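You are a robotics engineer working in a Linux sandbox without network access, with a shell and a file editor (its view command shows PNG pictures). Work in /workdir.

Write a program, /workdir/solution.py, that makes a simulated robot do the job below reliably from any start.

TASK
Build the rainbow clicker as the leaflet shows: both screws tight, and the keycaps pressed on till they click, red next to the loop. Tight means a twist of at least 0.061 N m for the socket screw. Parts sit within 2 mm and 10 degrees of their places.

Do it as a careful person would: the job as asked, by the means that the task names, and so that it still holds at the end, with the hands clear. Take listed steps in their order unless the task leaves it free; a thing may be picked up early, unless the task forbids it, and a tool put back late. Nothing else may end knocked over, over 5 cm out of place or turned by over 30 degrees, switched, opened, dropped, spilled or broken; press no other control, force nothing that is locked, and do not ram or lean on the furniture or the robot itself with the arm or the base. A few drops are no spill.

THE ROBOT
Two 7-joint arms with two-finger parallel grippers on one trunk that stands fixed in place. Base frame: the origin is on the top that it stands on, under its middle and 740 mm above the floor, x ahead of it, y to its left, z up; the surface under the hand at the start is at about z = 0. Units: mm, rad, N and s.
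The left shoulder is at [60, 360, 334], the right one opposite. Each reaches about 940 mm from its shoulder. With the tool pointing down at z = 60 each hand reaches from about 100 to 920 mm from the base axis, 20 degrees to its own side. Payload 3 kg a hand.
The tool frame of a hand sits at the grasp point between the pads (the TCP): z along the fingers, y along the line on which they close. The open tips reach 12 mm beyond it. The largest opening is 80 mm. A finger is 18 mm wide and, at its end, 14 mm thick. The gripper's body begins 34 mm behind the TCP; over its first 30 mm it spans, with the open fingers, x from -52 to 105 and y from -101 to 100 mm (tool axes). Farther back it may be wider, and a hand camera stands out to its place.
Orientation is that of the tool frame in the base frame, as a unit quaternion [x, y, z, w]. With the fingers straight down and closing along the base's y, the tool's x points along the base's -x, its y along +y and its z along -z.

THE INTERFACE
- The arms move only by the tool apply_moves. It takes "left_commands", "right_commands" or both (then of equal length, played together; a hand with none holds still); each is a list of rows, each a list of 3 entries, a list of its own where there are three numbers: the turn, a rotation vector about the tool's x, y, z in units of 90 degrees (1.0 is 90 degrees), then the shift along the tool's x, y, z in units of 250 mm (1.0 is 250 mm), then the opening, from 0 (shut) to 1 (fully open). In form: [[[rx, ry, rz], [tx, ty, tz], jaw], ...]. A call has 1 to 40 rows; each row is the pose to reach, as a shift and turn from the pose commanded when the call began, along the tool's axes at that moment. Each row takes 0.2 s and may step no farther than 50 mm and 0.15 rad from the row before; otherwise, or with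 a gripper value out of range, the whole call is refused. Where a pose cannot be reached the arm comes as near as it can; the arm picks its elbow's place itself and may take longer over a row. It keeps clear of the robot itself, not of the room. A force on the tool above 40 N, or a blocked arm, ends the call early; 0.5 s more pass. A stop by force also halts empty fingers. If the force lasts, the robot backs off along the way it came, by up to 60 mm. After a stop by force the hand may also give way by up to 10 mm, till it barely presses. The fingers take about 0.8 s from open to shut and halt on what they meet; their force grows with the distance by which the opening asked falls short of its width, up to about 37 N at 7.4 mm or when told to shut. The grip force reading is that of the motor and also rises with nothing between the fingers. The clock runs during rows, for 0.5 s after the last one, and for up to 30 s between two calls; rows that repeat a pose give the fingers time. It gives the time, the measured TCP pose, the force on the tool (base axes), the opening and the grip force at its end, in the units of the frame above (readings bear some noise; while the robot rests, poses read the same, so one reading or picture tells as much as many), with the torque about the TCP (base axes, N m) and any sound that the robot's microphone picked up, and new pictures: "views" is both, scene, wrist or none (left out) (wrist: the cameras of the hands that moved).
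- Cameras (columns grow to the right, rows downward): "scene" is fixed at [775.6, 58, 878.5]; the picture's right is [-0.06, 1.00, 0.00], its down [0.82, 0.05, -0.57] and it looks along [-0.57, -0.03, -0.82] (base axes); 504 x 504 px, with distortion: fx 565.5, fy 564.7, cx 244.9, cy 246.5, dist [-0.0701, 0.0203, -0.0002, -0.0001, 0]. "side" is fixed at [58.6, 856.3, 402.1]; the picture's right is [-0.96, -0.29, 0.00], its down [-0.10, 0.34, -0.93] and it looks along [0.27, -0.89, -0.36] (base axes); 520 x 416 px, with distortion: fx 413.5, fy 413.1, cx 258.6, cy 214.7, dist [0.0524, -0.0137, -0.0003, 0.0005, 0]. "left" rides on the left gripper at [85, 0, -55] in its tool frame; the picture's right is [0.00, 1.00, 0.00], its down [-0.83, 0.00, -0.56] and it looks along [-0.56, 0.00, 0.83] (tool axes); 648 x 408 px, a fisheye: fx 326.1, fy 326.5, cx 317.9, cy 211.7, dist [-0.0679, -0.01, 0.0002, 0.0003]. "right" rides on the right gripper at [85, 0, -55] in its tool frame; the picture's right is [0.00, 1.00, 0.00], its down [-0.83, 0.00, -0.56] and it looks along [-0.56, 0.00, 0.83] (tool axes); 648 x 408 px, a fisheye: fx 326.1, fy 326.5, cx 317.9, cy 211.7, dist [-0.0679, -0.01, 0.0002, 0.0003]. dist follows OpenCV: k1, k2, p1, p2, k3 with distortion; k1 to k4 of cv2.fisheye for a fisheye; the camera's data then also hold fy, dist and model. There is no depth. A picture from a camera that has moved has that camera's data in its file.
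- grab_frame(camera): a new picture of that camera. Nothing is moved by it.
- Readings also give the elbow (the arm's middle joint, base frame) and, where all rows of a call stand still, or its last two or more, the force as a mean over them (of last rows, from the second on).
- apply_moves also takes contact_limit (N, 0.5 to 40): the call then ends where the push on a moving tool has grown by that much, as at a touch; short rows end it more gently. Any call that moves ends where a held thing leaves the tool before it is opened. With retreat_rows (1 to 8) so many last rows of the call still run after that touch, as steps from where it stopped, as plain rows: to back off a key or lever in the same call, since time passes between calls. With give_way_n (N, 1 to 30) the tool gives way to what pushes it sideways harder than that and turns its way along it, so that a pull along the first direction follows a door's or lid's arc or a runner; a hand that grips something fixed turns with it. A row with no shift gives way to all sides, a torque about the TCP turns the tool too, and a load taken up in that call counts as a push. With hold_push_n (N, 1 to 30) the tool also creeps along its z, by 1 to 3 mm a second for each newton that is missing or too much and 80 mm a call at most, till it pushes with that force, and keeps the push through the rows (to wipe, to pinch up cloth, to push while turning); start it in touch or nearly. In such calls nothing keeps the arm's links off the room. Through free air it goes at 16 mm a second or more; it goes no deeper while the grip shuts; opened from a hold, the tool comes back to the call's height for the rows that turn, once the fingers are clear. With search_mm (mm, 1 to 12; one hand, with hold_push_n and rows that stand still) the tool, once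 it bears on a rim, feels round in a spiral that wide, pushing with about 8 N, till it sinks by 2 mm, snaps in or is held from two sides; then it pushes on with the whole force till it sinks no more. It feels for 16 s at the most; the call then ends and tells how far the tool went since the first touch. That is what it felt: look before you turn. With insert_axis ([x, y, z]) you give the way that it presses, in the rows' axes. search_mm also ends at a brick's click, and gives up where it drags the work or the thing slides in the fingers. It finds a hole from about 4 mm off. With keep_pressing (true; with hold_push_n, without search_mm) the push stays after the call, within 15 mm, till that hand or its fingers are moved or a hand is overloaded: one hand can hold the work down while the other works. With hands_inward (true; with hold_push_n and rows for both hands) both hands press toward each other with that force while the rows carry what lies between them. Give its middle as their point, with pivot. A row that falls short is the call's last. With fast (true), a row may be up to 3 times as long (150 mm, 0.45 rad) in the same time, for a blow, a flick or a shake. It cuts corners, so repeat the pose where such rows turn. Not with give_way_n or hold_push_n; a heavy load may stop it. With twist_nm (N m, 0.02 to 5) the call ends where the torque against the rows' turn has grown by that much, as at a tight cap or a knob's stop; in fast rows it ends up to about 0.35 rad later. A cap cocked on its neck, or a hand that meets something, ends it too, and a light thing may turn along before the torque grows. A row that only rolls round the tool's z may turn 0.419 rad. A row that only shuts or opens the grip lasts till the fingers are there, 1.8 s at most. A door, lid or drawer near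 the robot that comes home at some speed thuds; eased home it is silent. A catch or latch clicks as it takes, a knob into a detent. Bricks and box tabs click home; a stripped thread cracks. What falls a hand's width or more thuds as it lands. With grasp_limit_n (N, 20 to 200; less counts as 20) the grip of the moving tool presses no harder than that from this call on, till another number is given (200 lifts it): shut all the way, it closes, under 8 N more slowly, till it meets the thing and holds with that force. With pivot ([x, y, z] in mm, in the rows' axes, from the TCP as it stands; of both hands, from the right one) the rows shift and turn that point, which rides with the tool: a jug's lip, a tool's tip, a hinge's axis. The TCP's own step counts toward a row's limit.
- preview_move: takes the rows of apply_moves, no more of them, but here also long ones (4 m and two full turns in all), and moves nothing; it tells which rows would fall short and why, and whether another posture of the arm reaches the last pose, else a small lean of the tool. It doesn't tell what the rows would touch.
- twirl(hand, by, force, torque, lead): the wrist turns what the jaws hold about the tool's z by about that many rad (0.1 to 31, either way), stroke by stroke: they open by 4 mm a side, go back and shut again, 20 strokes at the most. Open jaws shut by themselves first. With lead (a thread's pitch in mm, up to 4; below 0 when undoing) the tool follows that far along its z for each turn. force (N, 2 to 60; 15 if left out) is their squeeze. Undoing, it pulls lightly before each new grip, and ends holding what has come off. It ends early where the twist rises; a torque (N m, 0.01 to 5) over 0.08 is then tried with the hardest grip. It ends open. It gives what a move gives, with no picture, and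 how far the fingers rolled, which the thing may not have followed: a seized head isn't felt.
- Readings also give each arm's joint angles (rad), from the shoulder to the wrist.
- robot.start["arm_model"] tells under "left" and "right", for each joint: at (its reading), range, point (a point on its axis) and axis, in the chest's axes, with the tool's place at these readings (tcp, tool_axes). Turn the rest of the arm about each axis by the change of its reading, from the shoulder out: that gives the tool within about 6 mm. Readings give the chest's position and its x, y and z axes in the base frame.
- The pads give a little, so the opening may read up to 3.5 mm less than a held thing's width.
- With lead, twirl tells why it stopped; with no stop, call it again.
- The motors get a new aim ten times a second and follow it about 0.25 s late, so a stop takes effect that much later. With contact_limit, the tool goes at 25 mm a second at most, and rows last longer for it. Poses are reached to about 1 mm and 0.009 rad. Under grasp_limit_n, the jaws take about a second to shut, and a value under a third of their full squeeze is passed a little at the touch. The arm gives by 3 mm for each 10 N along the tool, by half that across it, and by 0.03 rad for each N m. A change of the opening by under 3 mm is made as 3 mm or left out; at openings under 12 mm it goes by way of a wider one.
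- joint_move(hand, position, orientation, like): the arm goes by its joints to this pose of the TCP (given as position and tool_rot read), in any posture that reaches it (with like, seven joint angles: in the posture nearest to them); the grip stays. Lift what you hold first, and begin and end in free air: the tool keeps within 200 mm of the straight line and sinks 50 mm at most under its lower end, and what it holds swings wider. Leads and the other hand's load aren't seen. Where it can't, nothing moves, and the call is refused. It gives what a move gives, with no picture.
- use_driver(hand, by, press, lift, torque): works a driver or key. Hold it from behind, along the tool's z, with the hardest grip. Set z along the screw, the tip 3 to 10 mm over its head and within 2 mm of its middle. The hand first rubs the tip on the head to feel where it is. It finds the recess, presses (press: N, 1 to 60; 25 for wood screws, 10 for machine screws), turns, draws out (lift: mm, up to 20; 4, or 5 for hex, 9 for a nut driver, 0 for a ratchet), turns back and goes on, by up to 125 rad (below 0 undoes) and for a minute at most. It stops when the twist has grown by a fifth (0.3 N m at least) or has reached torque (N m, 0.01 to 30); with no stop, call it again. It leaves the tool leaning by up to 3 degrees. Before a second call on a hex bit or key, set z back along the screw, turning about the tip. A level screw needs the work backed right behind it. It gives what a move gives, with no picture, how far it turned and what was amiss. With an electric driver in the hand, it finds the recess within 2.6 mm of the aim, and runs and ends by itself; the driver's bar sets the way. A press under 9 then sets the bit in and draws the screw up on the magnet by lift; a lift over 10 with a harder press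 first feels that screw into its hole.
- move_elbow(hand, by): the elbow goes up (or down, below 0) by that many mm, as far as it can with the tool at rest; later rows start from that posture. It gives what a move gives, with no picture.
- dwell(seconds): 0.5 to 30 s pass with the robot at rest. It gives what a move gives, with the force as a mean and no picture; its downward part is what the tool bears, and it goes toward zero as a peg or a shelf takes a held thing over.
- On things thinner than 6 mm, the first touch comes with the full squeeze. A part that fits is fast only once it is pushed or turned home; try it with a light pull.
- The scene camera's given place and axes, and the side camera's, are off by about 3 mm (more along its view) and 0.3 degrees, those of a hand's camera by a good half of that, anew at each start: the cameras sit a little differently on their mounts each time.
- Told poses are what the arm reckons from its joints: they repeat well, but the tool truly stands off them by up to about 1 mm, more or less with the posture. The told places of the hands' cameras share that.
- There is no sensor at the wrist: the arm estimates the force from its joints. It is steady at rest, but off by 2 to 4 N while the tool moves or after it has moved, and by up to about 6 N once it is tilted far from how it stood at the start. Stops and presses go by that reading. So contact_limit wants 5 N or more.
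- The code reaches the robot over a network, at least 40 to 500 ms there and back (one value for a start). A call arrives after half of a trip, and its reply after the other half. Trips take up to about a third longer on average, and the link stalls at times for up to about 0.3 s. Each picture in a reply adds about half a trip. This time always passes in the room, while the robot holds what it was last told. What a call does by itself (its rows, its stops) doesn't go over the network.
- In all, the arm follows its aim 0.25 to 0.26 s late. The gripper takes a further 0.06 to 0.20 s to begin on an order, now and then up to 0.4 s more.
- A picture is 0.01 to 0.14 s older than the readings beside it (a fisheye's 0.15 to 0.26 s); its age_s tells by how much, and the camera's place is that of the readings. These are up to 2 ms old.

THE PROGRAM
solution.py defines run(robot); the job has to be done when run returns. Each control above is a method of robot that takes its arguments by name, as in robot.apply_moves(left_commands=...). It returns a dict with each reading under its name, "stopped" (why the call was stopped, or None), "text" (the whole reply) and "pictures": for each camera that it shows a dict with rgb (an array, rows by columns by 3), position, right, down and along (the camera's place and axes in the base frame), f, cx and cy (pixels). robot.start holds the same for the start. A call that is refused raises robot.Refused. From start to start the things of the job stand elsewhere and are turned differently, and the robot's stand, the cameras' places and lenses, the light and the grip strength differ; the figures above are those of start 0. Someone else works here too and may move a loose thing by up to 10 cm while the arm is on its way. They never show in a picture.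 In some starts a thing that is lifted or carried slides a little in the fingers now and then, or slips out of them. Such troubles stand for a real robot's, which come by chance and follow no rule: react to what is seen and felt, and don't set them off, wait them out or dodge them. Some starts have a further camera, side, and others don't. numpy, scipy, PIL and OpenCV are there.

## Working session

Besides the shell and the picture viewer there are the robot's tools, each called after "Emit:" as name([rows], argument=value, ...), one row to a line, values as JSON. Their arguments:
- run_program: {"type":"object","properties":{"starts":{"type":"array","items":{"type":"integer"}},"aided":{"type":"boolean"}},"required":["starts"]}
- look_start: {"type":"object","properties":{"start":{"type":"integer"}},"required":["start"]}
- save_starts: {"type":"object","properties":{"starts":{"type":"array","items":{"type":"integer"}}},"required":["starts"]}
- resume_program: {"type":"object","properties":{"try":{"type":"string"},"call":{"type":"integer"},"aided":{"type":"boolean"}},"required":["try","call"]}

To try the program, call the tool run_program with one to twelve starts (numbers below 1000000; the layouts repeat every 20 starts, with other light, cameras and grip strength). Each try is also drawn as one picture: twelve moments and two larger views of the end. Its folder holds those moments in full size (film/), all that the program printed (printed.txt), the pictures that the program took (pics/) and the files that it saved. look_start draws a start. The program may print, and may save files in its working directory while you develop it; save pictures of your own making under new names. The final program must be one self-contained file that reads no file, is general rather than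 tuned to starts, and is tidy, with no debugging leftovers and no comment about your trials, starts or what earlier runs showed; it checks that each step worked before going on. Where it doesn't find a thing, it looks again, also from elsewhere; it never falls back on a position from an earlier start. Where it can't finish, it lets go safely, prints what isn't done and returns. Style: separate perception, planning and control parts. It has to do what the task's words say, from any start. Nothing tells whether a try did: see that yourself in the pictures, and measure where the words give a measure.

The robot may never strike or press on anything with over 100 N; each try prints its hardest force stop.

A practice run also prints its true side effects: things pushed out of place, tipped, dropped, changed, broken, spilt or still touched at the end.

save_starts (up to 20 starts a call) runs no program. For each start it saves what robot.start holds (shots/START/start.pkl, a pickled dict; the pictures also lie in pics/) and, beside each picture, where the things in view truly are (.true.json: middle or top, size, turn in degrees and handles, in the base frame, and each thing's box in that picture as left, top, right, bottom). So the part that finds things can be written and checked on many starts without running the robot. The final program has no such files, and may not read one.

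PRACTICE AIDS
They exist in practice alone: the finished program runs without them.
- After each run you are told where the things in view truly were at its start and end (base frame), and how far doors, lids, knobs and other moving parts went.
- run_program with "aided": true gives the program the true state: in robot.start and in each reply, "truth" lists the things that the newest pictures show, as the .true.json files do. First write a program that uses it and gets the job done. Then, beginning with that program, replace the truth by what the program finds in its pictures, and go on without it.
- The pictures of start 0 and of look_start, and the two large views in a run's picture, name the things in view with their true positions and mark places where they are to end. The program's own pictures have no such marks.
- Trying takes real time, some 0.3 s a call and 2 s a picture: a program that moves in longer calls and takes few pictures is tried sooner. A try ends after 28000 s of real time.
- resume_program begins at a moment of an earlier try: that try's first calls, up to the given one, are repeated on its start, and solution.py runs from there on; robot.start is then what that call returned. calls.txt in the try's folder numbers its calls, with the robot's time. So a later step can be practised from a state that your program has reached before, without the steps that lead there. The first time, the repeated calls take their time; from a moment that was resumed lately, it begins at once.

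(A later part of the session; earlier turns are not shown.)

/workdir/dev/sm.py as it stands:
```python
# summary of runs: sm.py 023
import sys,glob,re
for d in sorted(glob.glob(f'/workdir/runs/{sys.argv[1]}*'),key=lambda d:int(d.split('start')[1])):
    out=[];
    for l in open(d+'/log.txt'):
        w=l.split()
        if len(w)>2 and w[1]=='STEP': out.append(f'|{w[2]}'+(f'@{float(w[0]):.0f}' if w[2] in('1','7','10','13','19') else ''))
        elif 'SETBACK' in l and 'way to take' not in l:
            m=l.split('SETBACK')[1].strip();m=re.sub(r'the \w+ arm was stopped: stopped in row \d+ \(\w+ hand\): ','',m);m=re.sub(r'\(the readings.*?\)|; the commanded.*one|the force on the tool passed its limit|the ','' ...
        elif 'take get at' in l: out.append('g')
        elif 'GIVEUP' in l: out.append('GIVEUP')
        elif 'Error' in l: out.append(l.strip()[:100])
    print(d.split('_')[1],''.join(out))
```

Emit:
run_program(starts=[160,161,164,165,167,169,170,171,172,173,176,178], aided=true)

```text
start 160: the program ran to its end; ended at 1658 s after 1049 calls; force stops 0; side effects: none; picture: runs/054_start160/film.png
truly, at the start (base frame, mm): key switch middle [167.0, 190.0, -1.0], turned 40.0 degrees; key switch middle [200.0, 234.0, 9.0], turned 102.0 degrees; key switch middle [284.0, 280.0, 9.0], turned -49.0 degrees; key switch middle [480.0, -1.0, 1.0], turned -30.0 degrees; key switch middle [438.0, 57.0, 9.0], turned -90.0 degrees; key switch middle [205.0, 395.0, 1.0], turned 9.0 degrees; top plate middle [362.0, 36.0, 12.0], turned -85.0 degrees; keycap middle [354.0, -166.0, 6.0], turned -75.0 degrees; keycap middle [164.0, -239.0, -2.0], turned 135.0 degrees; keycap middle [382.0, -122.0, 6.0], turned 134.0 degrees; keycap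 middle [310.0, -105.0, 6.0], turned 29.0 degrees; keycap middle [358.0, -210.0, 6.0], turned -68.0 degrees; keycap middle [224.0, -199.0, 4.0], turned -34.0 degrees; socket screw middle [378.0, 210.0, 3.0], turned -95.0 degrees; socket screw middle [403.0, 140.0, 3.0], turned -94.0 degrees; hex screwdriver middle [427.0, -194.0, 52.0], turned -85.0 degrees
truly, at the end (base frame, mm): key switch middle [279.0, -35.0, 20.0], turned -175.0 degrees; key switch middle [274.0, 16.0, 20.0], turned 5.0 degrees; key switch middle [267.0, 94.0, 20.0], turned 5.0 degrees; key switch middle [272.0, 43.0, 20.0], turned -85.0 degrees; key switch middle [270.0, 68.0, 20.0], turned 5.0 degrees; key switch middle [276.0, -9.0, 20.0], turned -85.0 degrees; top plate middle [273.0, 29.0, 20.0], turned -85.0 degrees; keycap middle [267.0, 94.0, 33.0], turned -85.0 degrees; keycap middle [270.0, 68.0, 33.0], turned 5.0 degrees; keycap middle [272.0, 43.0, 33.0], turned 95.0 degrees; keycap middle [274.0, 16.0, 33.0], turned 5.0 degrees; keycap middle [276.0, -9.0, 33.0], turned -175.0 degrees; keycap middle [279.0, -35.0, 33.0], turned 5.0 degrees; socket screw middle [281.0, -64.0, 20.0], turned -163.0 degrees; socket screw middle [265.0, 123.0, 20.0], turned -106.0 degrees; yellow t-shirt middle [422.0, 480.0, 25.0], its own corners (two of the hem, then the upper outer ends) [[434.0, 415.0, -7.0], [426.0, 463.0, -7.0], [519.0, 522.0, -7.0], [354.0, 420.0, -7.0]], the middle of its top edge [429.0, 559.0, -7.0], 19% lying open
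The clicker is built.

start 161: the program ran to its end; ended at 1584 s after 1064 calls; force stops 0; side effects: none; picture: runs/054_start161/film.png
truly, at the start (base frame, mm): key switch middle [174.0, 74.0, 7.0], turned -131.0 degrees; key switch middle [125.0, 240.0, 7.0], turned -46.0 degrees; key switch middle [285.0, 281.0, 4.0], turned -85.0 degrees; key switch middle [405.0, -86.0, 15.0], turned -108.0 degrees; key switch middle [312.0, 118.0, 15.0], turned -81.0 degrees; key switch middle [240.0, 215.0, 15.0], turned 101.0 degrees; top plate middle [338.0, -17.0, 17.0], turned -93.0 degrees; keycap middle [302.0, -215.0, 12.0], turned -83.0 degrees; keycap middle [155.0, -286.0, 4.0], turned 3.0 degrees; keycap middle [305.0, -170.0, 12.0], turned -90.0 degrees; keycap middle [76.0, -53.0, 4.0], turned -117.0 degrees; keycap middle [300.0, -260.0, 12.0], turned -76.0 degrees; keycap middle [257.0, -236.0, 12.0], turned 173.0 degrees; socket screw middle [402.0, 126.0, 9.0], turned -102.0 degrees; socket screw middle [380.0, 95.0, 9.0], turned -68.0 degrees; clicker leaflet middle [581.0, 72.0, 130.0], turned -98.0 degrees
truly, at the end (base frame, mm): key switch middle [248.0, -24.0, 26.0], turned 177.0 degrees; key switch middle [245.0, -75.0, 26.0], turned -93.0 degrees; key switch middle [246.0, -49.0, 26.0], turned 177.0 degrees; key switch middle [252.0, 54.0, 26.0], turned 177.0 degrees; key switch middle [251.0, 28.0, 26.0], turned -3.0 degrees; key switch middle [249.0, 2.0, 26.0], turned 177.0 degrees; top plate middle [248.0, -10.0, 26.0], turned -93.0 degrees; keycap middle [252.0, 54.0, 38.0], turned -94.0 degrees; keycap middle [251.0, 28.0, 38.0], turned -4.0 degrees; keycap middle [249.0, 2.0, 38.0], turned 177.0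 degrees; keycap middle [248.0, -24.0, 38.0], turned -93.0 degrees; keycap middle [246.0, -49.0, 38.0], turned -93.0 degrees; keycap middle [245.0, -75.0, 38.0], turned 86.0 degrees; socket screw middle [243.0, -105.0, 25.0], turned -32.0 degrees; socket screw middle [254.0, 83.0, 25.0], turned -78.0 degrees; folded yellow t-shirt middle [431.0, -464.0, 37.0], turned -92.0 degrees
The clicker is built.

start 164: the program ran to its end; ended at 1649 s after 965 calls; force stops 1, the hardest at 40 N; side effects: none; picture: runs/054_start164/film.png
truly, at the start (base frame, mm): key switch middle [240.0, 237.0, 7.0], turned 133.0 degrees; key switch middle [193.0, 62.0, 7.0], turned 33.0 degrees; key switch middle [349.0, 229.0, 7.0], turned -126.0 degrees; key switch middle [428.0, -57.0, 15.0], turned 13.0 degrees; key switch middle [455.0, 152.0, 15.0], turned -108.0 degrees; key switch middle [239.0, 312.0, 7.0], turned 173.0 degrees; top plate middle [350.0, -61.0, 18.0], turned -96.0 degrees; keycap middle [305.0, -258.0, 12.0], turned -86.0 degrees; keycap middle [93.0, -168.0, 4.0], turned -97.0 degrees; keycap middle [310.0, -213.0, 12.0], turned -93.0 degrees; keycap middle [255.0, -207.0, 12.0], turned -114.0 degrees; keycap middle [304.0, -336.0, 9.0], turned 168.0 degrees; keycap middle [211.0, -255.0, 12.0], turned 148.0 degrees; socket screw middle [422.0, 143.0, 9.0], turned -160.0 degrees; socket screw middle [436.0, 27.0, 9.0], turned -94.0 degrees; hex screwdriver middle [371.0, -300.0, 58.0], turned -96.0 degrees
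truly, at the end (base frame, mm): key switch middle [262.0, -40.0, 26.0], turned 174.0 degrees; key switch middle [259.0, -65.0, 26.0], turned 84.0 degrees; key switch middle [265.0, -13.0, 26.0], turned -96.0 degrees; key switch middle [267.0, 12.0, 26.0], turned 84.0 degrees; key switch middle [256.0, -91.0, 26.0], turned -96.0 degrees; key switch middle [254.0, -117.0, 26.0], turned -96.0 degrees; top plate middle [260.0, -53.0, 26.0], turned -96.0 degrees; keycap middle [267.0, 12.0, 39.0], turned -95.0 degrees; keycap middle [265.0, -13.0, 39.0], turned -96.0 degrees; keycap middle [262.0, -40.0, 39.0], turned -6.0 degrees; keycap middle [259.0, -65.0, 39.0], turned 174.0 degrees; keycap middle [256.0, -91.0, 39.0], turned 84.0 degrees; keycap middle [254.0, -117.0, 39.0], turned 174.0 degrees; socket screw middle [270.0, 41.0, 26.0], turned -148.0 degrees; socket screw middle [251.0, -146.0, 26.0], turned -41.0 degrees; folded yellow t-shirt middle [421.0, -513.0, 37.0], turned -95.0 degrees
The clicker is built.

start 165: the program ran to its end; ended at 2084 s after 1395 calls; force stops 0; side effects: none; picture: runs/054_start165/film.png
truly, at the start (base frame, mm): key switch middle [278.0, 343.0, 6.0], turned 19.0 degrees; key switch middle [302.0, 404.0, 8.0], turned 63.0 degrees; key switch middle [101.0, 191.0, 8.0], turned -158.0 degrees; key switch middle [498.0, 228.0, 5.0], turned 136.0 degrees; key switch middle [417.0, 96.0, 16.0], turned 159.0 degrees; key switch middle [175.0, 202.0, 8.0], turned -62.0 degrees; top plate middle [362.0, 41.0, 19.0], turned -97.0 degrees; keycap middle [314.0, -155.0, 13.0], turned -87.0 degrees; keycap middle [226.0, -238.0, 5.0], turned -97.0 degrees; keycap middle [319.0, -110.0, 13.0], turned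 -94.0 degrees; keycap middle [283.0, -94.0, 13.0], turned 165.0 degrees; keycap middle [298.0, -243.0, 5.0], turned 131.0 degrees; keycap middle [174.0, -195.0, 10.0], turned -119.0 degrees; socket screw middle [401.0, 226.0, 10.0], turned -27.0 degrees; socket screw middle [418.0, 168.0, 10.0], turned -129.0 degrees; clicker leaflet middle [582.0, -71.0, 131.0], turned -94.0 degrees
truly, at the end (base frame, mm): key switch middle [275.0, 61.0, 27.0], turned -97.0 degrees; key switch middle [269.0, 10.0, 27.0], turned -7.0 degrees; key switch middle [278.0, 88.0, 27.0], turned -7.0 degrees; key switch middle [266.0, -16.0, 27.0], turned -7.0 degrees; key switch middle [281.0, 113.0, 27.0], turned 83.0 degrees; key switch middle [272.0, 36.0, 27.0], turned -97.0 degrees; top plate middle [274.0, 48.0, 27.0], turned 83.0 degrees; keycap middle [281.0, 113.0, 40.0], turned -97.0 degrees; keycap middle [278.0, 88.0, 40.0], turned -97.0 degrees; keycap middle [275.0, 61.0, 40.0], turned 173.0 degrees; keycap middle [272.0, 36.0, 40.0], turned -97.0 degrees; keycap middle [269.0, 10.0, 40.0], turned 173.0 degrees; keycap middle [266.0, -16.0, 40.0], turned -6.0 degrees; socket screw middle [284.0, 142.0, 26.0], turned -69.0 degrees; socket screw middle [263.0, -45.0, 26.0], turned -50.0 degrees; folded yellow t-shirt middle [426.0, -411.0, 38.0], turned -95.0 degrees
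The clicker is built.

start 167: the program ran to its end; ended at 2316 s after 1185 calls; force stops 0; side effects: none; picture: runs/054_start167/film.png
truly, at the start (base frame, mm): key switch middle [241.0, 243.0, 12.0], turned -72.0 degrees; key switch middle [288.0, 385.0, 4.0], turned 133.0 degrees; key switch middle [179.0, 222.0, 1.0], turned -111.0 degrees; key switch middle [461.0, 65.0, 1.0], turned -15.0 degrees; key switch middle [455.0, 25.0, 1.0], turned 46.0 degrees; key switch middle [248.0, 374.0, 4.0], turned -175.0 degrees; top plate middle [339.0, 28.0, 14.0], turned -94.0 degrees; keycap middle [290.0, -170.0, 9.0], turned -85.0 degrees; keycap middle [239.0, -241.0, 7.0], turned -9.0 degrees; keycap middle [303.0, -125.0, 9.0], turned -91.0 degrees; keycap middle [180.0, -144.0, 9.0], turned 52.0 degrees; keycap middle [284.0, -245.0, 7.0], turned -49.0 degrees; keycap middle [244.0, -166.0, 9.0], turned -105.0 degrees; socket screw middle [415.0, 251.0, 6.0], turned -149.0 degrees; socket screw middle [349.0, 209.0, 6.0], turned -92.0 degrees; yellow t-shirt middle [472.0, 456.0, 28.0], its own corners (two of the hem, then the upper outer ends) [[473.0, 390.0, -4.0], [472.0, 439.0, -4.0], [573.0, 482.0, -5.0], [395.0, 407.0, -5.0]], the middle of its top edge [491.0, 533.0, -4.0], 19% lying open
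truly, at the end (base frame, mm): key switch middle [255.0, 100.0, 23.0], turned -5.0 degrees; key switch middle [251.0, 48.0, 23.0], turned 175.0 degrees; key switch middle [253.0, 74.0, 23.0], turned 175.0 degrees; key switch middle [247.0, -3.0, 23.0], turned 85.0 degrees; key switch middle [245.0, -29.0, 23.0], turned -95.0 degrees; key switch middle [249.0, 23.0, 23.0], turned -95.0 degrees; top plate middle [250.0, 36.0, 23.0], turned -95.0 degrees; keycap middle [255.0, 100.0, 35.0], turned 175.0 degrees; keycap middle [253.0, 74.0, 35.0], turned -95.0 degrees; keycap middle [251.0, 48.0, 35.0], turned 175.0 degrees; keycap middle [249.0, 23.0, 35.0], turned -5.0 degrees; keycap middle [247.0, -3.0, 35.0], turned 85.0 degrees; keycap middle [245.0, -29.0, 35.0], turned 175.0 degrees; socket screw middle [242.0, -58.0, 22.0], turned 172.0 degrees; socket screw middle [258.0, 129.0, 22.0], turned -64.0 degrees; folded yellow t-shirt middle [421.0, -422.0, 33.0], turned -93.0 degrees
The clicker is built.

start 169: the program ran to its end; ended at 1849 s after 956 calls; force stops 1, the hardest at 40 N; side effects: none; picture: runs/054_start169/film.png
truly, at the start (base frame, mm): key switch middle [210.0, 134.0, 8.0], turned 1.0 degrees; key switch middle [148.0, 272.0, 0.0], turned -83.0 degrees; key switch middle [252.0, 196.0, 8.0], turned -45.0 degrees; key switch middle [454.0, 217.0, 0.0], turned 3.0 degrees; key switch middle [417.0, 48.0, 8.0], turned 102.0 degrees; key switch middle [219.0, 187.0, 8.0], turned 101.0 degrees; top plate middle [343.0, 21.0, 11.0], turned -91.0 degrees; keycap middle [316.0, -179.0, 5.0], turned -81.0 degrees; keycap middle [237.0, -266.0, -3.0], turned -54.0 degrees; keycap middle [316.0, -134.0, 5.0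], turned -88.0 degrees; keycap middle [229.0, -137.0, 5.0], turned 156.0 degrees; keycap middle [306.0, -242.0, 5.0], turned -141.0 degrees; keycap middle [172.0, -152.0, -3.0], turned -25.0 degrees; socket screw middle [360.0, 211.0, 2.0], turned 105.0 degrees; socket screw middle [420.0, 171.0, 2.0], turned 136.0 degrees; hex screwdriver middle [385.0, -214.0, 51.0], turned -91.0 degrees
truly, at the end (base frame, mm): key switch middle [254.0, 10.0, 19.0], turned 89.0 degrees; key switch middle [253.0, -42.0, 19.0], turned -91.0 degrees; key switch middle [255.0, 88.0, 19.0], turned -1.0 degrees; key switch middle [254.0, 62.0, 19.0], turned 89.0 degrees; key switch middle [254.0, 36.0, 19.0], turned 89.0 degrees; key switch middle [253.0, -16.0, 19.0], turned 179.0 degrees; top plate middle [254.0, 24.0, 19.0], turned -91.0 degrees; keycap middle [255.0, 88.0, 32.0], turned -91.0 degrees; keycap middle [254.0, 62.0, 32.0], turned -91.0 degrees; keycap middle [254.0, 36.0, 32.0], turned 179.0 degrees; keycap middle [254.0, 10.0, 32.0], turned 89.0 degrees; keycap middle [253.0, -16.0, 32.0], turned -90.0 degrees; keycap middle [253.0, -42.0, 32.0], turned -1.0 degrees; socket screw middle [253.0, -71.0, 18.0], turned -44.0 degrees; yellow t-shirt middle [448.0, 457.0, 24.0], its own corners (two of the hem, then the upper outer ends) [[453.0, 391.0, -8.0], [449.0, 440.0, -8.0], [548.0, 489.0, -8.0], [374.0, 404.0, -8.0]], the middle of its top edge [462.0, 535.0, -8.0], 19% lying open; folded yellow t-shirt middle [454.0, -422.0, 30.0], turned -90.0 degrees
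The clicker is built.

start 170: the program ran to its end; ended at 2118 s after 1251 calls; force stops 0; side effects: none; picture: runs/054_start170/film.png
truly, at the start (base frame, mm): key switch middle [166.0, 164.0, 12.0], turned 50.0 degrees; key switch middle [169.0, 309.0, 9.0], turned -73.0 degrees; key switch middle [196.0, 362.0, 9.0], turned -121.0 degrees; key switch middle [438.0, 31.0, 9.0], turned 154.0 degrees; key switch middle [433.0, 114.0, 9.0], turned 127.0 degrees; key switch middle [149.0, 259.0, 6.0], turned -135.0 degrees; top plate middle [336.0, 38.0, 20.0], turned -86.0 degrees; keycap middle [324.0, -164.0, 14.0], turned -76.0 degrees; keycap middle [248.0, -230.0, 14.0], turned -76.0 degrees; keycap middle [321.0, -119.0, 14.0], turned -83.0 degrees; keycap middle [222.0, -152.0, 14.0], turned -74.0 degrees; keycap middle [336.0, -238.0, 12.0], turned -160.0 degrees; keycap middle [132.0, -121.0, 6.0], turned -162.0 degrees; socket screw middle [327.0, 257.0, 11.0], turned 167.0 degrees; socket screw middle [423.0, 177.0, 7.0], turned 10.0 degrees; hex screwdriver middle [397.0, -194.0, 60.0], turned -86.0 degrees
truly, at the end (base frame, mm): key switch middle [243.0, 93.0, 28.0], turned 94.0 degrees; key switch middle [250.0, -10.0, 28.0], turned 94.0 degrees; key switch middle [244.0, 68.0, 28.0], turned 4.0 degrees; key switch middle [248.0, 16.0, 28.0], turned 4.0 degrees; key switch middle [246.0, 42.0, 28.0], turned -176.0 degrees; key switch middle [252.0, -36.0, 28.0], turned -176.0 degrees; top plate middle [247.0, 28.0, 28.0], turned 94.0 degrees; keycap middle [243.0, 93.0, 41.0], turned -86.0 degrees; keycap middle [244.0, 68.0, 41.0], turned 4.0 degrees; keycap middle [246.0, 42.0, 41.0], turned -176.0 degrees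; keycap middle [248.0, 16.0, 41.0], turned 3.0 degrees; keycap middle [250.0, -10.0, 41.0], turned 4.0 degrees; keycap middle [252.0, -36.0, 41.0], turned -176.0 degrees; socket screw middle [241.0, 122.0, 28.0], turned -23.0 degrees; socket screw middle [254.0, -65.0, 28.0], turned -66.0 degrees; yellow t-shirt middle [405.0, 480.0, 33.0], its own corners (two of the hem, then the upper outer ends) [[415.0, 416.0, 1.0], [408.0, 463.0, 1.0], [502.0, 521.0, 1.0], [336.0, 422.0, 1.0]], the middle of its top edge [412.0, 560.0, 1.0], 19% lying open
The clicker is built.

start 171: the program ran to its end; ended at 1987 s after 1251 calls; force stops 1, the hardest at 40 N; side effects: none; picture: runs/054_start171/film.png
truly, at the start (base frame, mm): key switch middle [203.0, 77.0, 13.0], turned -90.0 degrees; key switch middle [200.0, 130.0, 13.0], turned -153.0 degrees; key switch middle [210.0, 253.0, 13.0], turned 37.0 degrees; key switch middle [465.0, 33.0, 5.0], turned -27.0 degrees; key switch middle [390.0, 64.0, 13.0], turned 36.0 degrees; key switch middle [269.0, 286.0, 5.0], turned -149.0 degrees; top plate middle [352.0, 6.0, 15.0], turned -84.0 degrees; keycap middle [348.0, -196.0, 10.0], turned -74.0 degrees; keycap middle [233.0, -293.0, 5.0], turned -158.0 degrees; keycap middle [363.0, -139.0, 10.0], turned -36.0 degrees; keycap middle [197.0, -128.0, 2.0], turned -4.0 degrees; keycap middle [375.0, -273.0, 6.0], turned 98.0 degrees; keycap middle [307.0, -259.0, 10.0], turned 157.0 degrees; socket screw middle [396.0, 234.0, 6.0], turned -107.0 degrees; socket screw middle [447.0, 164.0, -2.0], turned -66.0 degrees; hex screwdriver middle [421.0, -223.0, 56.0], turned -84.0 degrees
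truly, at the end (base frame, mm): key switch middle [257.0, 60.0, 24.0], turned -174.0 degrees; key switch middle [262.0, 8.0, 24.0], turned -84.0 degrees; key switch middle [265.0, -17.0, 24.0], turned 6.0 degrees; key switch middle [270.0, -69.0, 24.0], turned 96.0 degrees; key switch middle [259.0, 34.0, 24.0], turned -84.0 degrees; key switch middle [268.0, -43.0, 24.0], turned -84.0 degrees; top plate middle [264.0, -5.0, 23.0], turned -84.0 degrees; keycap middle [257.0, 60.0, 36.0], turned 6.0 degrees; keycap middle [259.0, 34.0, 36.0], turned 96.0 degrees; keycap middle [262.0, 8.0, 36.0], turned -84.0 degrees; keycap middle [265.0, -17.0, 36.0], turned -84.0 degrees; keycap middle [268.0, -43.0, 36.0], turned 97.0 degrees; keycap middle [270.0, -69.0, 36.0], turned 96.0 degrees; socket screw middle [273.0, -98.0, 23.0], turned 49.0 degrees; socket screw middle [254.0, 89.0, 23.0], turned -92.0 degrees; yellow t-shirt middle [404.0, 451.0, 28.0], its own corners (two of the hem, then the upper outer ends) [[417.0, 386.0, -4.0], [408.0, 434.0, -4.0], [500.0, 495.0, -4.0], [337.0, 389.0, -4.0]], the middle of its top edge [409.0, 530.0, -3.0], 19% lying open
The clicker is built.

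start 172: the program ran to its end; ended at 1621 s after 1054 calls; force stops 0; side effects: none; picture: runs/054_start172/film.png
truly, at the start (base frame, mm): key switch middle [241.0, 308.0, 9.0], turned -2.0 degrees; key switch middle [183.0, 316.0, 9.0], turned -105.0 degrees; key switch middle [152.0, 363.0, 9.0], turned 152.0 degrees; key switch middle [407.0, 236.0, 1.0], turned 9.0 degrees; key switch middle [319.0, -34.0, 9.0], turned 34.0 degrees; key switch middle [256.0, 408.0, 1.0], turned -143.0 degrees; top plate middle [302.0, 101.0, 11.0], turned -88.0 degrees; keycap middle [283.0, -100.0, 6.0], turned -78.0 degrees; keycap middle [214.0, -160.0, 6.0], turned 163.0 degrees; keycap middle [282.0, -55.0, 6.0], turned -85.0 degrees; keycap middle [158.0, -80.0, 6.0], turned -6.0 degrees; keycap middle [294.0, -154.0, 6.0], turned -22.0 degrees; keycap middle [143.0, -163.0, -2.0], turned 33.0 degrees; socket screw middle [406.0, 287.0, -5.0], turned 148.0 degrees; socket screw middle [354.0, 193.0, 3.0], turned -41.0 degrees; clicker leaflet middle [546.0, 177.0, 124.0], turned -86.0 degrees
truly, at the end (base frame, mm): key switch middle [232.0, 136.0, 20.0], turned -91.0 degrees; key switch middle [232.0, 110.0, 20.0], turned -91.0 degrees; key switch middle [231.0, 58.0, 20.0], turned -91.0 degrees; key switch middle [233.0, 162.0, 20.0], turned -1.0 degrees; key switch middle [231.0, 84.0, 20.0], turned 89.0 degrees; top plate middle [231.0, 97.0, 20.0], turned -91.0 degrees; keycap middle [233.0, 162.0, 32.0], turned 178.0 degrees; keycap middle [232.0, 136.0, 32.0], turned 89.0 degrees; keycap middle [232.0, 110.0, 32.0], turned 178.0 degrees; keycap middle [231.0, 84.0, 32.0], turned -91.0 degrees; keycap middle [231.0, 58.0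, 32.0], turned -92.0 degrees; keycap middle [230.0, 33.0, 32.0], turned 89.0 degrees; socket screw middle [234.0, 191.0, 19.0], turned -44.0 degrees; socket screw middle [230.0, 3.0, 19.0], turned 176.0 degrees; yellow t-shirt middle [387.0, 541.0, 25.0], its own corners (two of the hem, then the upper outer ends) [[396.0, 476.0, -7.0], [389.0, 524.0, -7.0], [486.0, 578.0, -8.0], [316.0, 484.0, -7.0]], the middle of its top edge [398.0, 620.0, -7.0], 19% lying open
The clicker is built.

start 173: the program ran to its end; ended at 1724 s after 1128 calls; force stops 1, the hardest at 41 N; side effects: none; picture: runs/054_start173/film.png
truly, at the start (base frame, mm): key switch middle [253.0, 250.0, 0.0], turned -122.0 degrees; key switch middle [282.0, 286.0, 0.0], turned 168.0 degrees; key switch middle [66.0, 53.0, 0.0], turned 9.0 degrees; key switch middle [387.0, -41.0, 8.0], turned -88.0 degrees; key switch middle [421.0, -103.0, 8.0], turned -126.0 degrees; key switch middle [102.0, 262.0, 0.0], turned 23.0 degrees; top plate middle [332.0, -37.0, 11.0], turned -89.0 degrees; keycap middle [309.0, -237.0, 5.0], turned -79.0 degrees; keycap middle [176.0, -263.0, 2.0], turned -103.0 degrees; keycap middle [309.0, -192.0, 5.0], turned -86.0 degrees; keycap middle [220.0, -182.0, 5.0], turned -23.0 degrees; keycap middle [309.0, -282.0, 5.0], turned -72.0 degrees; keycap middle [269.0, -237.0, 5.0], turned 110.0 degrees; socket screw middle [448.0, 144.0, -6.0], turned -40.0 degrees; socket screw middle [409.0, 56.0, 2.0], turned -110.0 degrees; clicker leaflet middle [581.0, 0.0, 123.0], turned -93.0 degrees
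truly, at the end (base frame, mm): key switch middle [241.0, -24.0, 19.0], turned -89.0 degrees; key switch middle [242.0, -76.0, 19.0], turned -179.0 degrees; key switch middle [241.0, -50.0, 19.0], turned -89.0 degrees; key switch middle [241.0, 28.0, 19.0], turned 1.0 degrees; key switch middle [241.0, 2.0, 19.0], turned -179.0 degrees; top plate middle [242.0, -37.0, 19.0], turned -89.0 degrees; keycap middle [241.0, 28.0, 32.0], turned -179.0 degrees; keycap middle [241.0, 2.0, 32.0], turned 1.0 degrees; keycap middle [241.0, -24.0, 32.0], turned -180.0 degrees; keycap middle [241.0, -50.0, 32.0], turned 1.0 degrees; keycap middle [242.0, -76.0, 32.0], turned 1.0 degrees; keycap middle [242.0, -102.0, 32.0], turned -179.0 degrees; socket screw middle [242.0, -131.0, 18.0], turned -74.0 degrees; socket screw middle [240.0, 57.0, 18.0], turned -61.0 degrees; folded yellow t-shirt middle [453.0, -477.0, 30.0], turned -88.0 degrees; yellow t-shirt middle [427.0, 401.0, 24.0], its own corners (two of the hem, then the upper outer ends) [[434.0, 336.0, -8.0], [429.0, 384.0, -8.0], [526.0, 436.0, -8.0], [354.0, 347.0, -8.0]], the middle of its top edge [439.0, 480.0, -8.0], 19% lying open
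The clicker is built.

start 176: the program ran to its end; ended at 1518 s after 949 calls; force stops 1, the hardest at 40 N; side effects: none; picture: runs/054_start176/film.png
truly, at the start (base frame, mm): key switch middle [224.0, 315.0, 11.0], turned -134.0 degrees; key switch middle [308.0, 365.0, 3.0], turned 163.0 degrees; key switch middle [169.0, 320.0, -1.0], turned -23.0 degrees; key switch middle [424.0, 28.0, 11.0], turned -125.0 degrees; key switch middle [485.0, 145.0, 3.0], turned -25.0 degrees; key switch middle [296.0, 194.0, 11.0], turned 135.0 degrees; top plate middle [346.0, 48.0, 13.0], turned -89.0 degrees; keycap middle [323.0, -153.0, 8.0], turned -79.0 degrees; keycap middle [230.0, -209.0, 8.0], turned 171.0 degrees; keycap middle [322.0, -108.0, 8.0], turned -86.0 degrees; keycap middle [203.0, -138.0, 8.0], turned -165.0 degrees; keycap middle [334.0, -193.0, 8.0], turned -153.0 degrees; keycap middle [268.0, -153.0, 8.0], turned -100.0 degrees; socket screw middle [381.0, 271.0, 4.0], turned -59.0 degrees; socket screw middle [357.0, 226.0, 4.0], turned -106.0 degrees; hex screwdriver middle [393.0, -187.0, 54.0], turned -89.0 degrees
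truly, at the end (base frame, mm): key switch middle [256.0, 60.0, 22.0], turned -179.0 degrees; key switch middle [257.0, 8.0, 22.0], turned -179.0 degrees; key switch middle [256.0, 34.0, 22.0], turned -89.0 degrees; key switch middle [255.0, 86.0, 22.0], turned 91.0 degrees; key switch middle [257.0, -18.0, 22.0], turned -89.0 degrees; key switch middle [255.0, 112.0, 22.0], turned -179.0 degrees; top plate middle [256.0, 46.0, 21.0], turned -89.0 degrees; keycap middle [255.0, 112.0, 34.0], turned -89.0 degrees; keycap middle [255.0, 86.0, 34.0], turned -179.0 degrees; keycap middle [256.0, 60.0, 34.0], turned 180.0 degrees; keycap middle [256.0, 34.0, 34.0], turned 91.0 degrees; keycap middle [257.0, 8.0, 34.0], turned -179.0 degrees; keycap middle [257.0, -18.0, 34.0], turned -179.0 degrees; socket screw middle [257.0, -47.0, 21.0], turned -179.0 degrees; socket screw middle [255.0, 141.0, 21.0], turned -126.0 degrees; yellow t-shirt middle [440.0, 486.0, 26.0], its own corners (two of the hem, then the upper outer ends) [[447.0, 420.0, -6.0], [442.0, 469.0, -6.0], [539.0, 521.0, -6.0], [367.0, 431.0, -6.0]], the middle of its top edge [452.0, 564.0, -5.0], 19% lying open
The clicker is built.

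start 178: the program ran to its end; ended at 1797 s after 1145 calls; force stops 0; side effects: none; picture: runs/054_start178/film.png
truly, at the start (base frame, mm): key switch middle [289.0, 251.0, 8.0], turned -68.0 degrees; key switch middle [39.0, 129.0, 8.0], turned -16.0 degrees; key switch middle [168.0, 110.0, 16.0], turned -67.0 degrees; key switch middle [386.0, 69.0, 16.0], turned 62.0 degrees; key switch middle [415.0, -133.0, 16.0], turned 135.0 degrees; key switch middle [135.0, 275.0, 8.0], turned 56.0 degrees; top plate middle [334.0, -53.0, 19.0], turned -83.0 degrees; keycap middle [332.0, -255.0, 13.0], turned -73.0 degrees; keycap middle [224.0, -303.0, 13.0], turned -57.0 degrees; keycap middle [327.0, -210.0, 13.0], turned -80.0 degrees; keycap middle [197.0, -233.0, 11.0], turned -83.0 degrees; keycap middle [337.0, -299.0, 13.0], turned -66.0 degrees; keycap middle [277.0, -261.0, 13.0], turned -94.0 degrees; socket screw middle [394.0, 150.0, 10.0], turned -59.0 degrees; socket screw middle [319.0, 102.0, 10.0], turned -163.0 degrees; hex screwdriver middle [406.0, -281.0, 59.0], turned -83.0 degrees
truly, at the end (base frame, mm): key switch middle [245.0, -74.0, 27.0], turned 7.0 degrees; key switch middle [252.0, -126.0, 27.0], turned 7.0 degrees; key switch middle [239.0, -23.0, 27.0], turned -83.0 degrees; key switch middle [236.0, 3.0, 27.0], turned 7.0 degrees; key switch middle [243.0, -49.0, 27.0], turned -173.0 degrees; key switch middle [249.0, -100.0, 27.0], turned -83.0 degrees; top plate middle [244.0, -61.0, 27.0], turned -83.0 degrees; keycap middle [236.0, 3.0, 40.0], turned -83.0 degrees; keycap middle [239.0, -23.0, 40.0], turned -174.0 degrees; keycap middle [243.0, -49.0, 40.0], turned -174.0 degrees; keycap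 middle [245.0, -74.0, 40.0], turned 7.0 degrees; keycap middle [249.0, -100.0, 40.0], turned -173.0 degrees; keycap middle [252.0, -126.0, 40.0], turned -173.0 degrees; socket screw middle [255.0, -155.0, 27.0], turned -6.0 degrees; socket screw middle [233.0, 32.0, 27.0], turned -47.0 degrees; folded yellow t-shirt middle [500.0, -479.0, 38.0], turned -82.0 degrees
The clicker is built.
```

```bash
cd /workdir && python dev/sm.py 054 | cut -c1-700; wc -l src/*.py; df -h . | tail -1
```

```text
start160 |0|0|1@101|2|3|4|5[switch is no longer where it was v40]|6g|7@513|8g|9g|10@751|11[screw does not turn v92][key misses screw v94]+|12|13@1315|14|15|16|17|18g|19@1636|20
start161 |0|0|1@95|2|3|4|5gg[switch is no longer where it was v46]|6g|7@524|8|9g|10@726|11|12|13@1143|14g|15|16g|17g|18|19@1564|20
start164 |0|0|1@109|2|3|4|5|6|7@431|8g|9|10@646|11|12|13@1149|14|15|16|17g|18|19@1615|20
start165 |0|0|1@98|2|3g|4|5|6gg|7@579|8g|9g|10@826[right arm fell short v102][key misses screw v110]++++++|11|12|13@1662|14|15|16|17g|18g|19@2064|20
start167 |0|0|1@119|2ggg|3|4|5ggg|6gg|7@1026|8|9g|10@1281|11|12|13@1683|14g|15|16|17g|18|19@2283|20
start169 |0|0|1@127|2|3|4|5|6g|7@596|8g|9|10@868|11|12|13@1337|14g|15|16|17|18[purple keycap has slid in fingers v122]|19@1825|20
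start170 |0|0|1@104g|2g|3g|4g|5g|6ggg|7@712[held thing left tool v76]|8|9g|10@1014|11|12|13@1399|14|15|16|17g[right arm was stopped: stopped (right hand): held thing left tool v148]ggg[held thing left tool v159]g|18|19@2095|20
start171 |0|0|1@100[missed switch v20]|2|3|4|5|6|7@474|8[fingers do not get down to screw v62]+g[held thing left tool v76]g|9g|10@893|11|12[screwdriver does not go in v116]|13@1345|14g|15|16[left arm fell short v141]|17g[right arm was stopped: stopped (right hand): held thing left tool v149]gggg|18|19@1962|20
start172 |0|0|1@117|2|3g|4|5[found no way to get at switch v46]+++gg|6g|7@712|8|9g|10@933|11|12|13@1295|14|15|16|17|18|19@1594|20
start173 |0|0|1@98|2|3|4g|5|6g|7@506|8g|9g|10@758|11|12|13@1200[found no way to bring red keycap to its place v117]|14g|15|16|17g|18|19@1698|20
start176 |0|0|1@107|2|3|4gg|5|6g|7@590|8|9g|10@780|11|12|13@1141|14|15|16|17g|18|19@1488|20
start178 |0|0|1@105|2|3|4|5g|6|7@578|8|9g|10@858|11|12|13@1346|14|15|16g|17[case is not where it was v142]|18|19@1772|20
   161 src/0_geometry.py
   357 src/1_perception.py
   149 src/2_scene.py
   339 src/3_parts.py
   500 src/4_planning.py
   299 src/5_handling.py
   300 src/6_control.py
   205 src/7_job.py
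   533 src/8_steps.py
  2843 total
/dev/vda        252G   26G   56G  32% /
```

```bash
cd /workdir && for s in 164 169 171 173 176; do echo == $s; grep -n -i -E "force|stopp" runs/054_start$s/log.txt | cut -c1-220 | head -12; done; ls runs/054_start164 | head -20; head -c 1500 runs/054_start164/calls.txt
```

```text
== 164
255:1102.4    STOP left the force on the tool changed by as much as was asked None [0.1 1.9 0.9] 23.5
258:1112.7    STOP left the force on the tool changed by as much as was asked None [ 1.4 -1.4  2. ] 23.5
366:1593.3    STOP right the force on the tool passed its limit at 40 N (the readings are from after the stop) None [-0.4  0.5 -0.4] 21.4
== 169
6: 124.8    STOP right the force on the tool passed its limit at 40 N (the readings are from after the stop) None [ 1.9 -1.1  1. ] 11.6
== 171
148: 654.8 SETBACK the left arm was stopped: stopped in row 3 (left hand): the held thing left the tool; the commanded pose is now the measured one v76
292:1242.0    STOP right the force on the tool changed by as much as was asked None [ 0.9  0.5 -2.8] 0.0
295:1250.8    STOP right the force on the tool changed by as much as was asked None [-1.2  0.1 -1.9] 0.0
298:1257.6    STOP right the force on the tool changed by as much as was asked None [ 0.8  0.4 -1.6] 0.0
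301:1265.8    STOP right the force on the tool changed by as much as was asked None [-0.6 -0.4 -0.9] 0.0
304:1273.2    STOP right the force on the tool changed by as much as was asked None [-0.3 -1.8  1.5] 0.0
307:1282.2    STOP right the force on the tool changed by as much as was asked None [ 0.8 -0.6 -0.7] 0.0
310:1289.0    STOP right the force on the tool changed by as much as was asked None [-0.2 -3.2 -0.9] 0.0
313:1295.7    STOP right the force on the tool changed by as much as was asked None [-1.8 -2.5 -0.5] 0.0
316:1302.3    STOP right the force on the tool changed by as much as was asked None [ 0.9 -1.7 -0.2] 0.0
319:1311.5    STOP right the force on the tool changed by as much as was asked None [ 1.  -1.1 -1.7] 0.0
322:1317.9    STOP right the force on the tool passed its limit at 40 N (the readings are from after the stop) None [-0.2 -1.4 -2.3] 0.0
== 173
6:  96.6    STOP right the force on the tool passed its limit at 41 N (the readings are from after the stop) None [-0.7 -1.  -1. ] 12.4
250: 977.0    STOP right the force on the tool changed by as much as was asked None [ 0.5 -0.2 -1. ] 23.2
295:1160.9    STOP left the force on the tool changed by as much as was asked None [ 0.3 -1.7 -1.4] 23.2
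298:1169.8    STOP left the force on the tool changed by as much as was asked None [-0.1 -1.1 -0.3] 23.2
== 176
3:  82.8    STOP left the force on the tool passed its limit at 40 N (the readings are from after the stop) None [ 1.9 -0.8 -0.7] 12.4
calls.txt
film
film.png
fits.pkl
log.txt
pics
printed.txt
s0.pkl
s1.pkl
s10.pkl
s11.pkl
s12.pkl
s13.pkl
s14.pkl
s15.pkl
s16.pkl
s17.pkl
s18.pkl
s19.pkl
s2.pkl
1 4.0 s apply_moves
2 6.8 s apply_moves
3 9.3 s apply_moves
4 11.1 s apply_moves
5 12.8 s apply_moves
6 13.8 s apply_moves
7 15.4 s apply_moves
8 16.4 s apply_moves
9 18.3 s apply_moves
10 19.3 s apply_moves
11 23.1 s apply_moves
12 25.7 s apply_moves
13 27.4 s apply_moves
14 29.1 s apply_moves
15 30.1 s apply_moves
16 32.0 s apply_moves
17 32.9 s apply_moves
18 34.6 s apply_moves
19 35.8 s apply_moves
20 40.0 s preview_move
21 41.8 s apply_moves
22 42.8 s apply_moves
23 43.2 s preview_move
24 45.4 s apply_moves
25 46.4 s apply_moves
26 46.8 s preview_move
27 49.2 s apply_moves
28 50.1 s apply_moves
29 50.6 s preview_move
30 53.2 s apply_moves
31 54.2 s apply_moves
32 54.6 s preview_move
33 56.6 s apply_moves
34 57.6 s apply_moves
35 58.0 s preview_move
36 63.2 s apply_moves
37 63.4 s preview_move
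38 67.0 s apply_moves
39 68.8 s apply_moves
40 69.2 s preview_move
41 71.0 s apply_moves
42 71.9 s apply_moves
43 72.3 s preview_move
44 74.5 s apply_moves
45 75.5 s apply_moves
46 75.9 s preview_move
47 78.4 s apply_moves
48 79.4 s apply_moves
49 79.8 s preview_move
50 81.8 s apply_moves
51 82.8 s apply_moves
52 84.0 s preview_move
53 85.9 s apply_moves
54 88.1 s apply_moves
55 89.9 s apply_moves
56 90.8 s apply_moves
57 92.4 s apply_moves
58 92.8 s preview_move
59 96.7 s apply_moves
60 97.0 s preview_move
61 102.8 s apply_moves
62 105.0 s apply_moves
63 106.8 s apply_moves
64 107.7 s apply_moves
65 109.3 s apply_moves
66 124.2 s preview_move
67 125.8 s apply_moves
68 126.7 s apply
```

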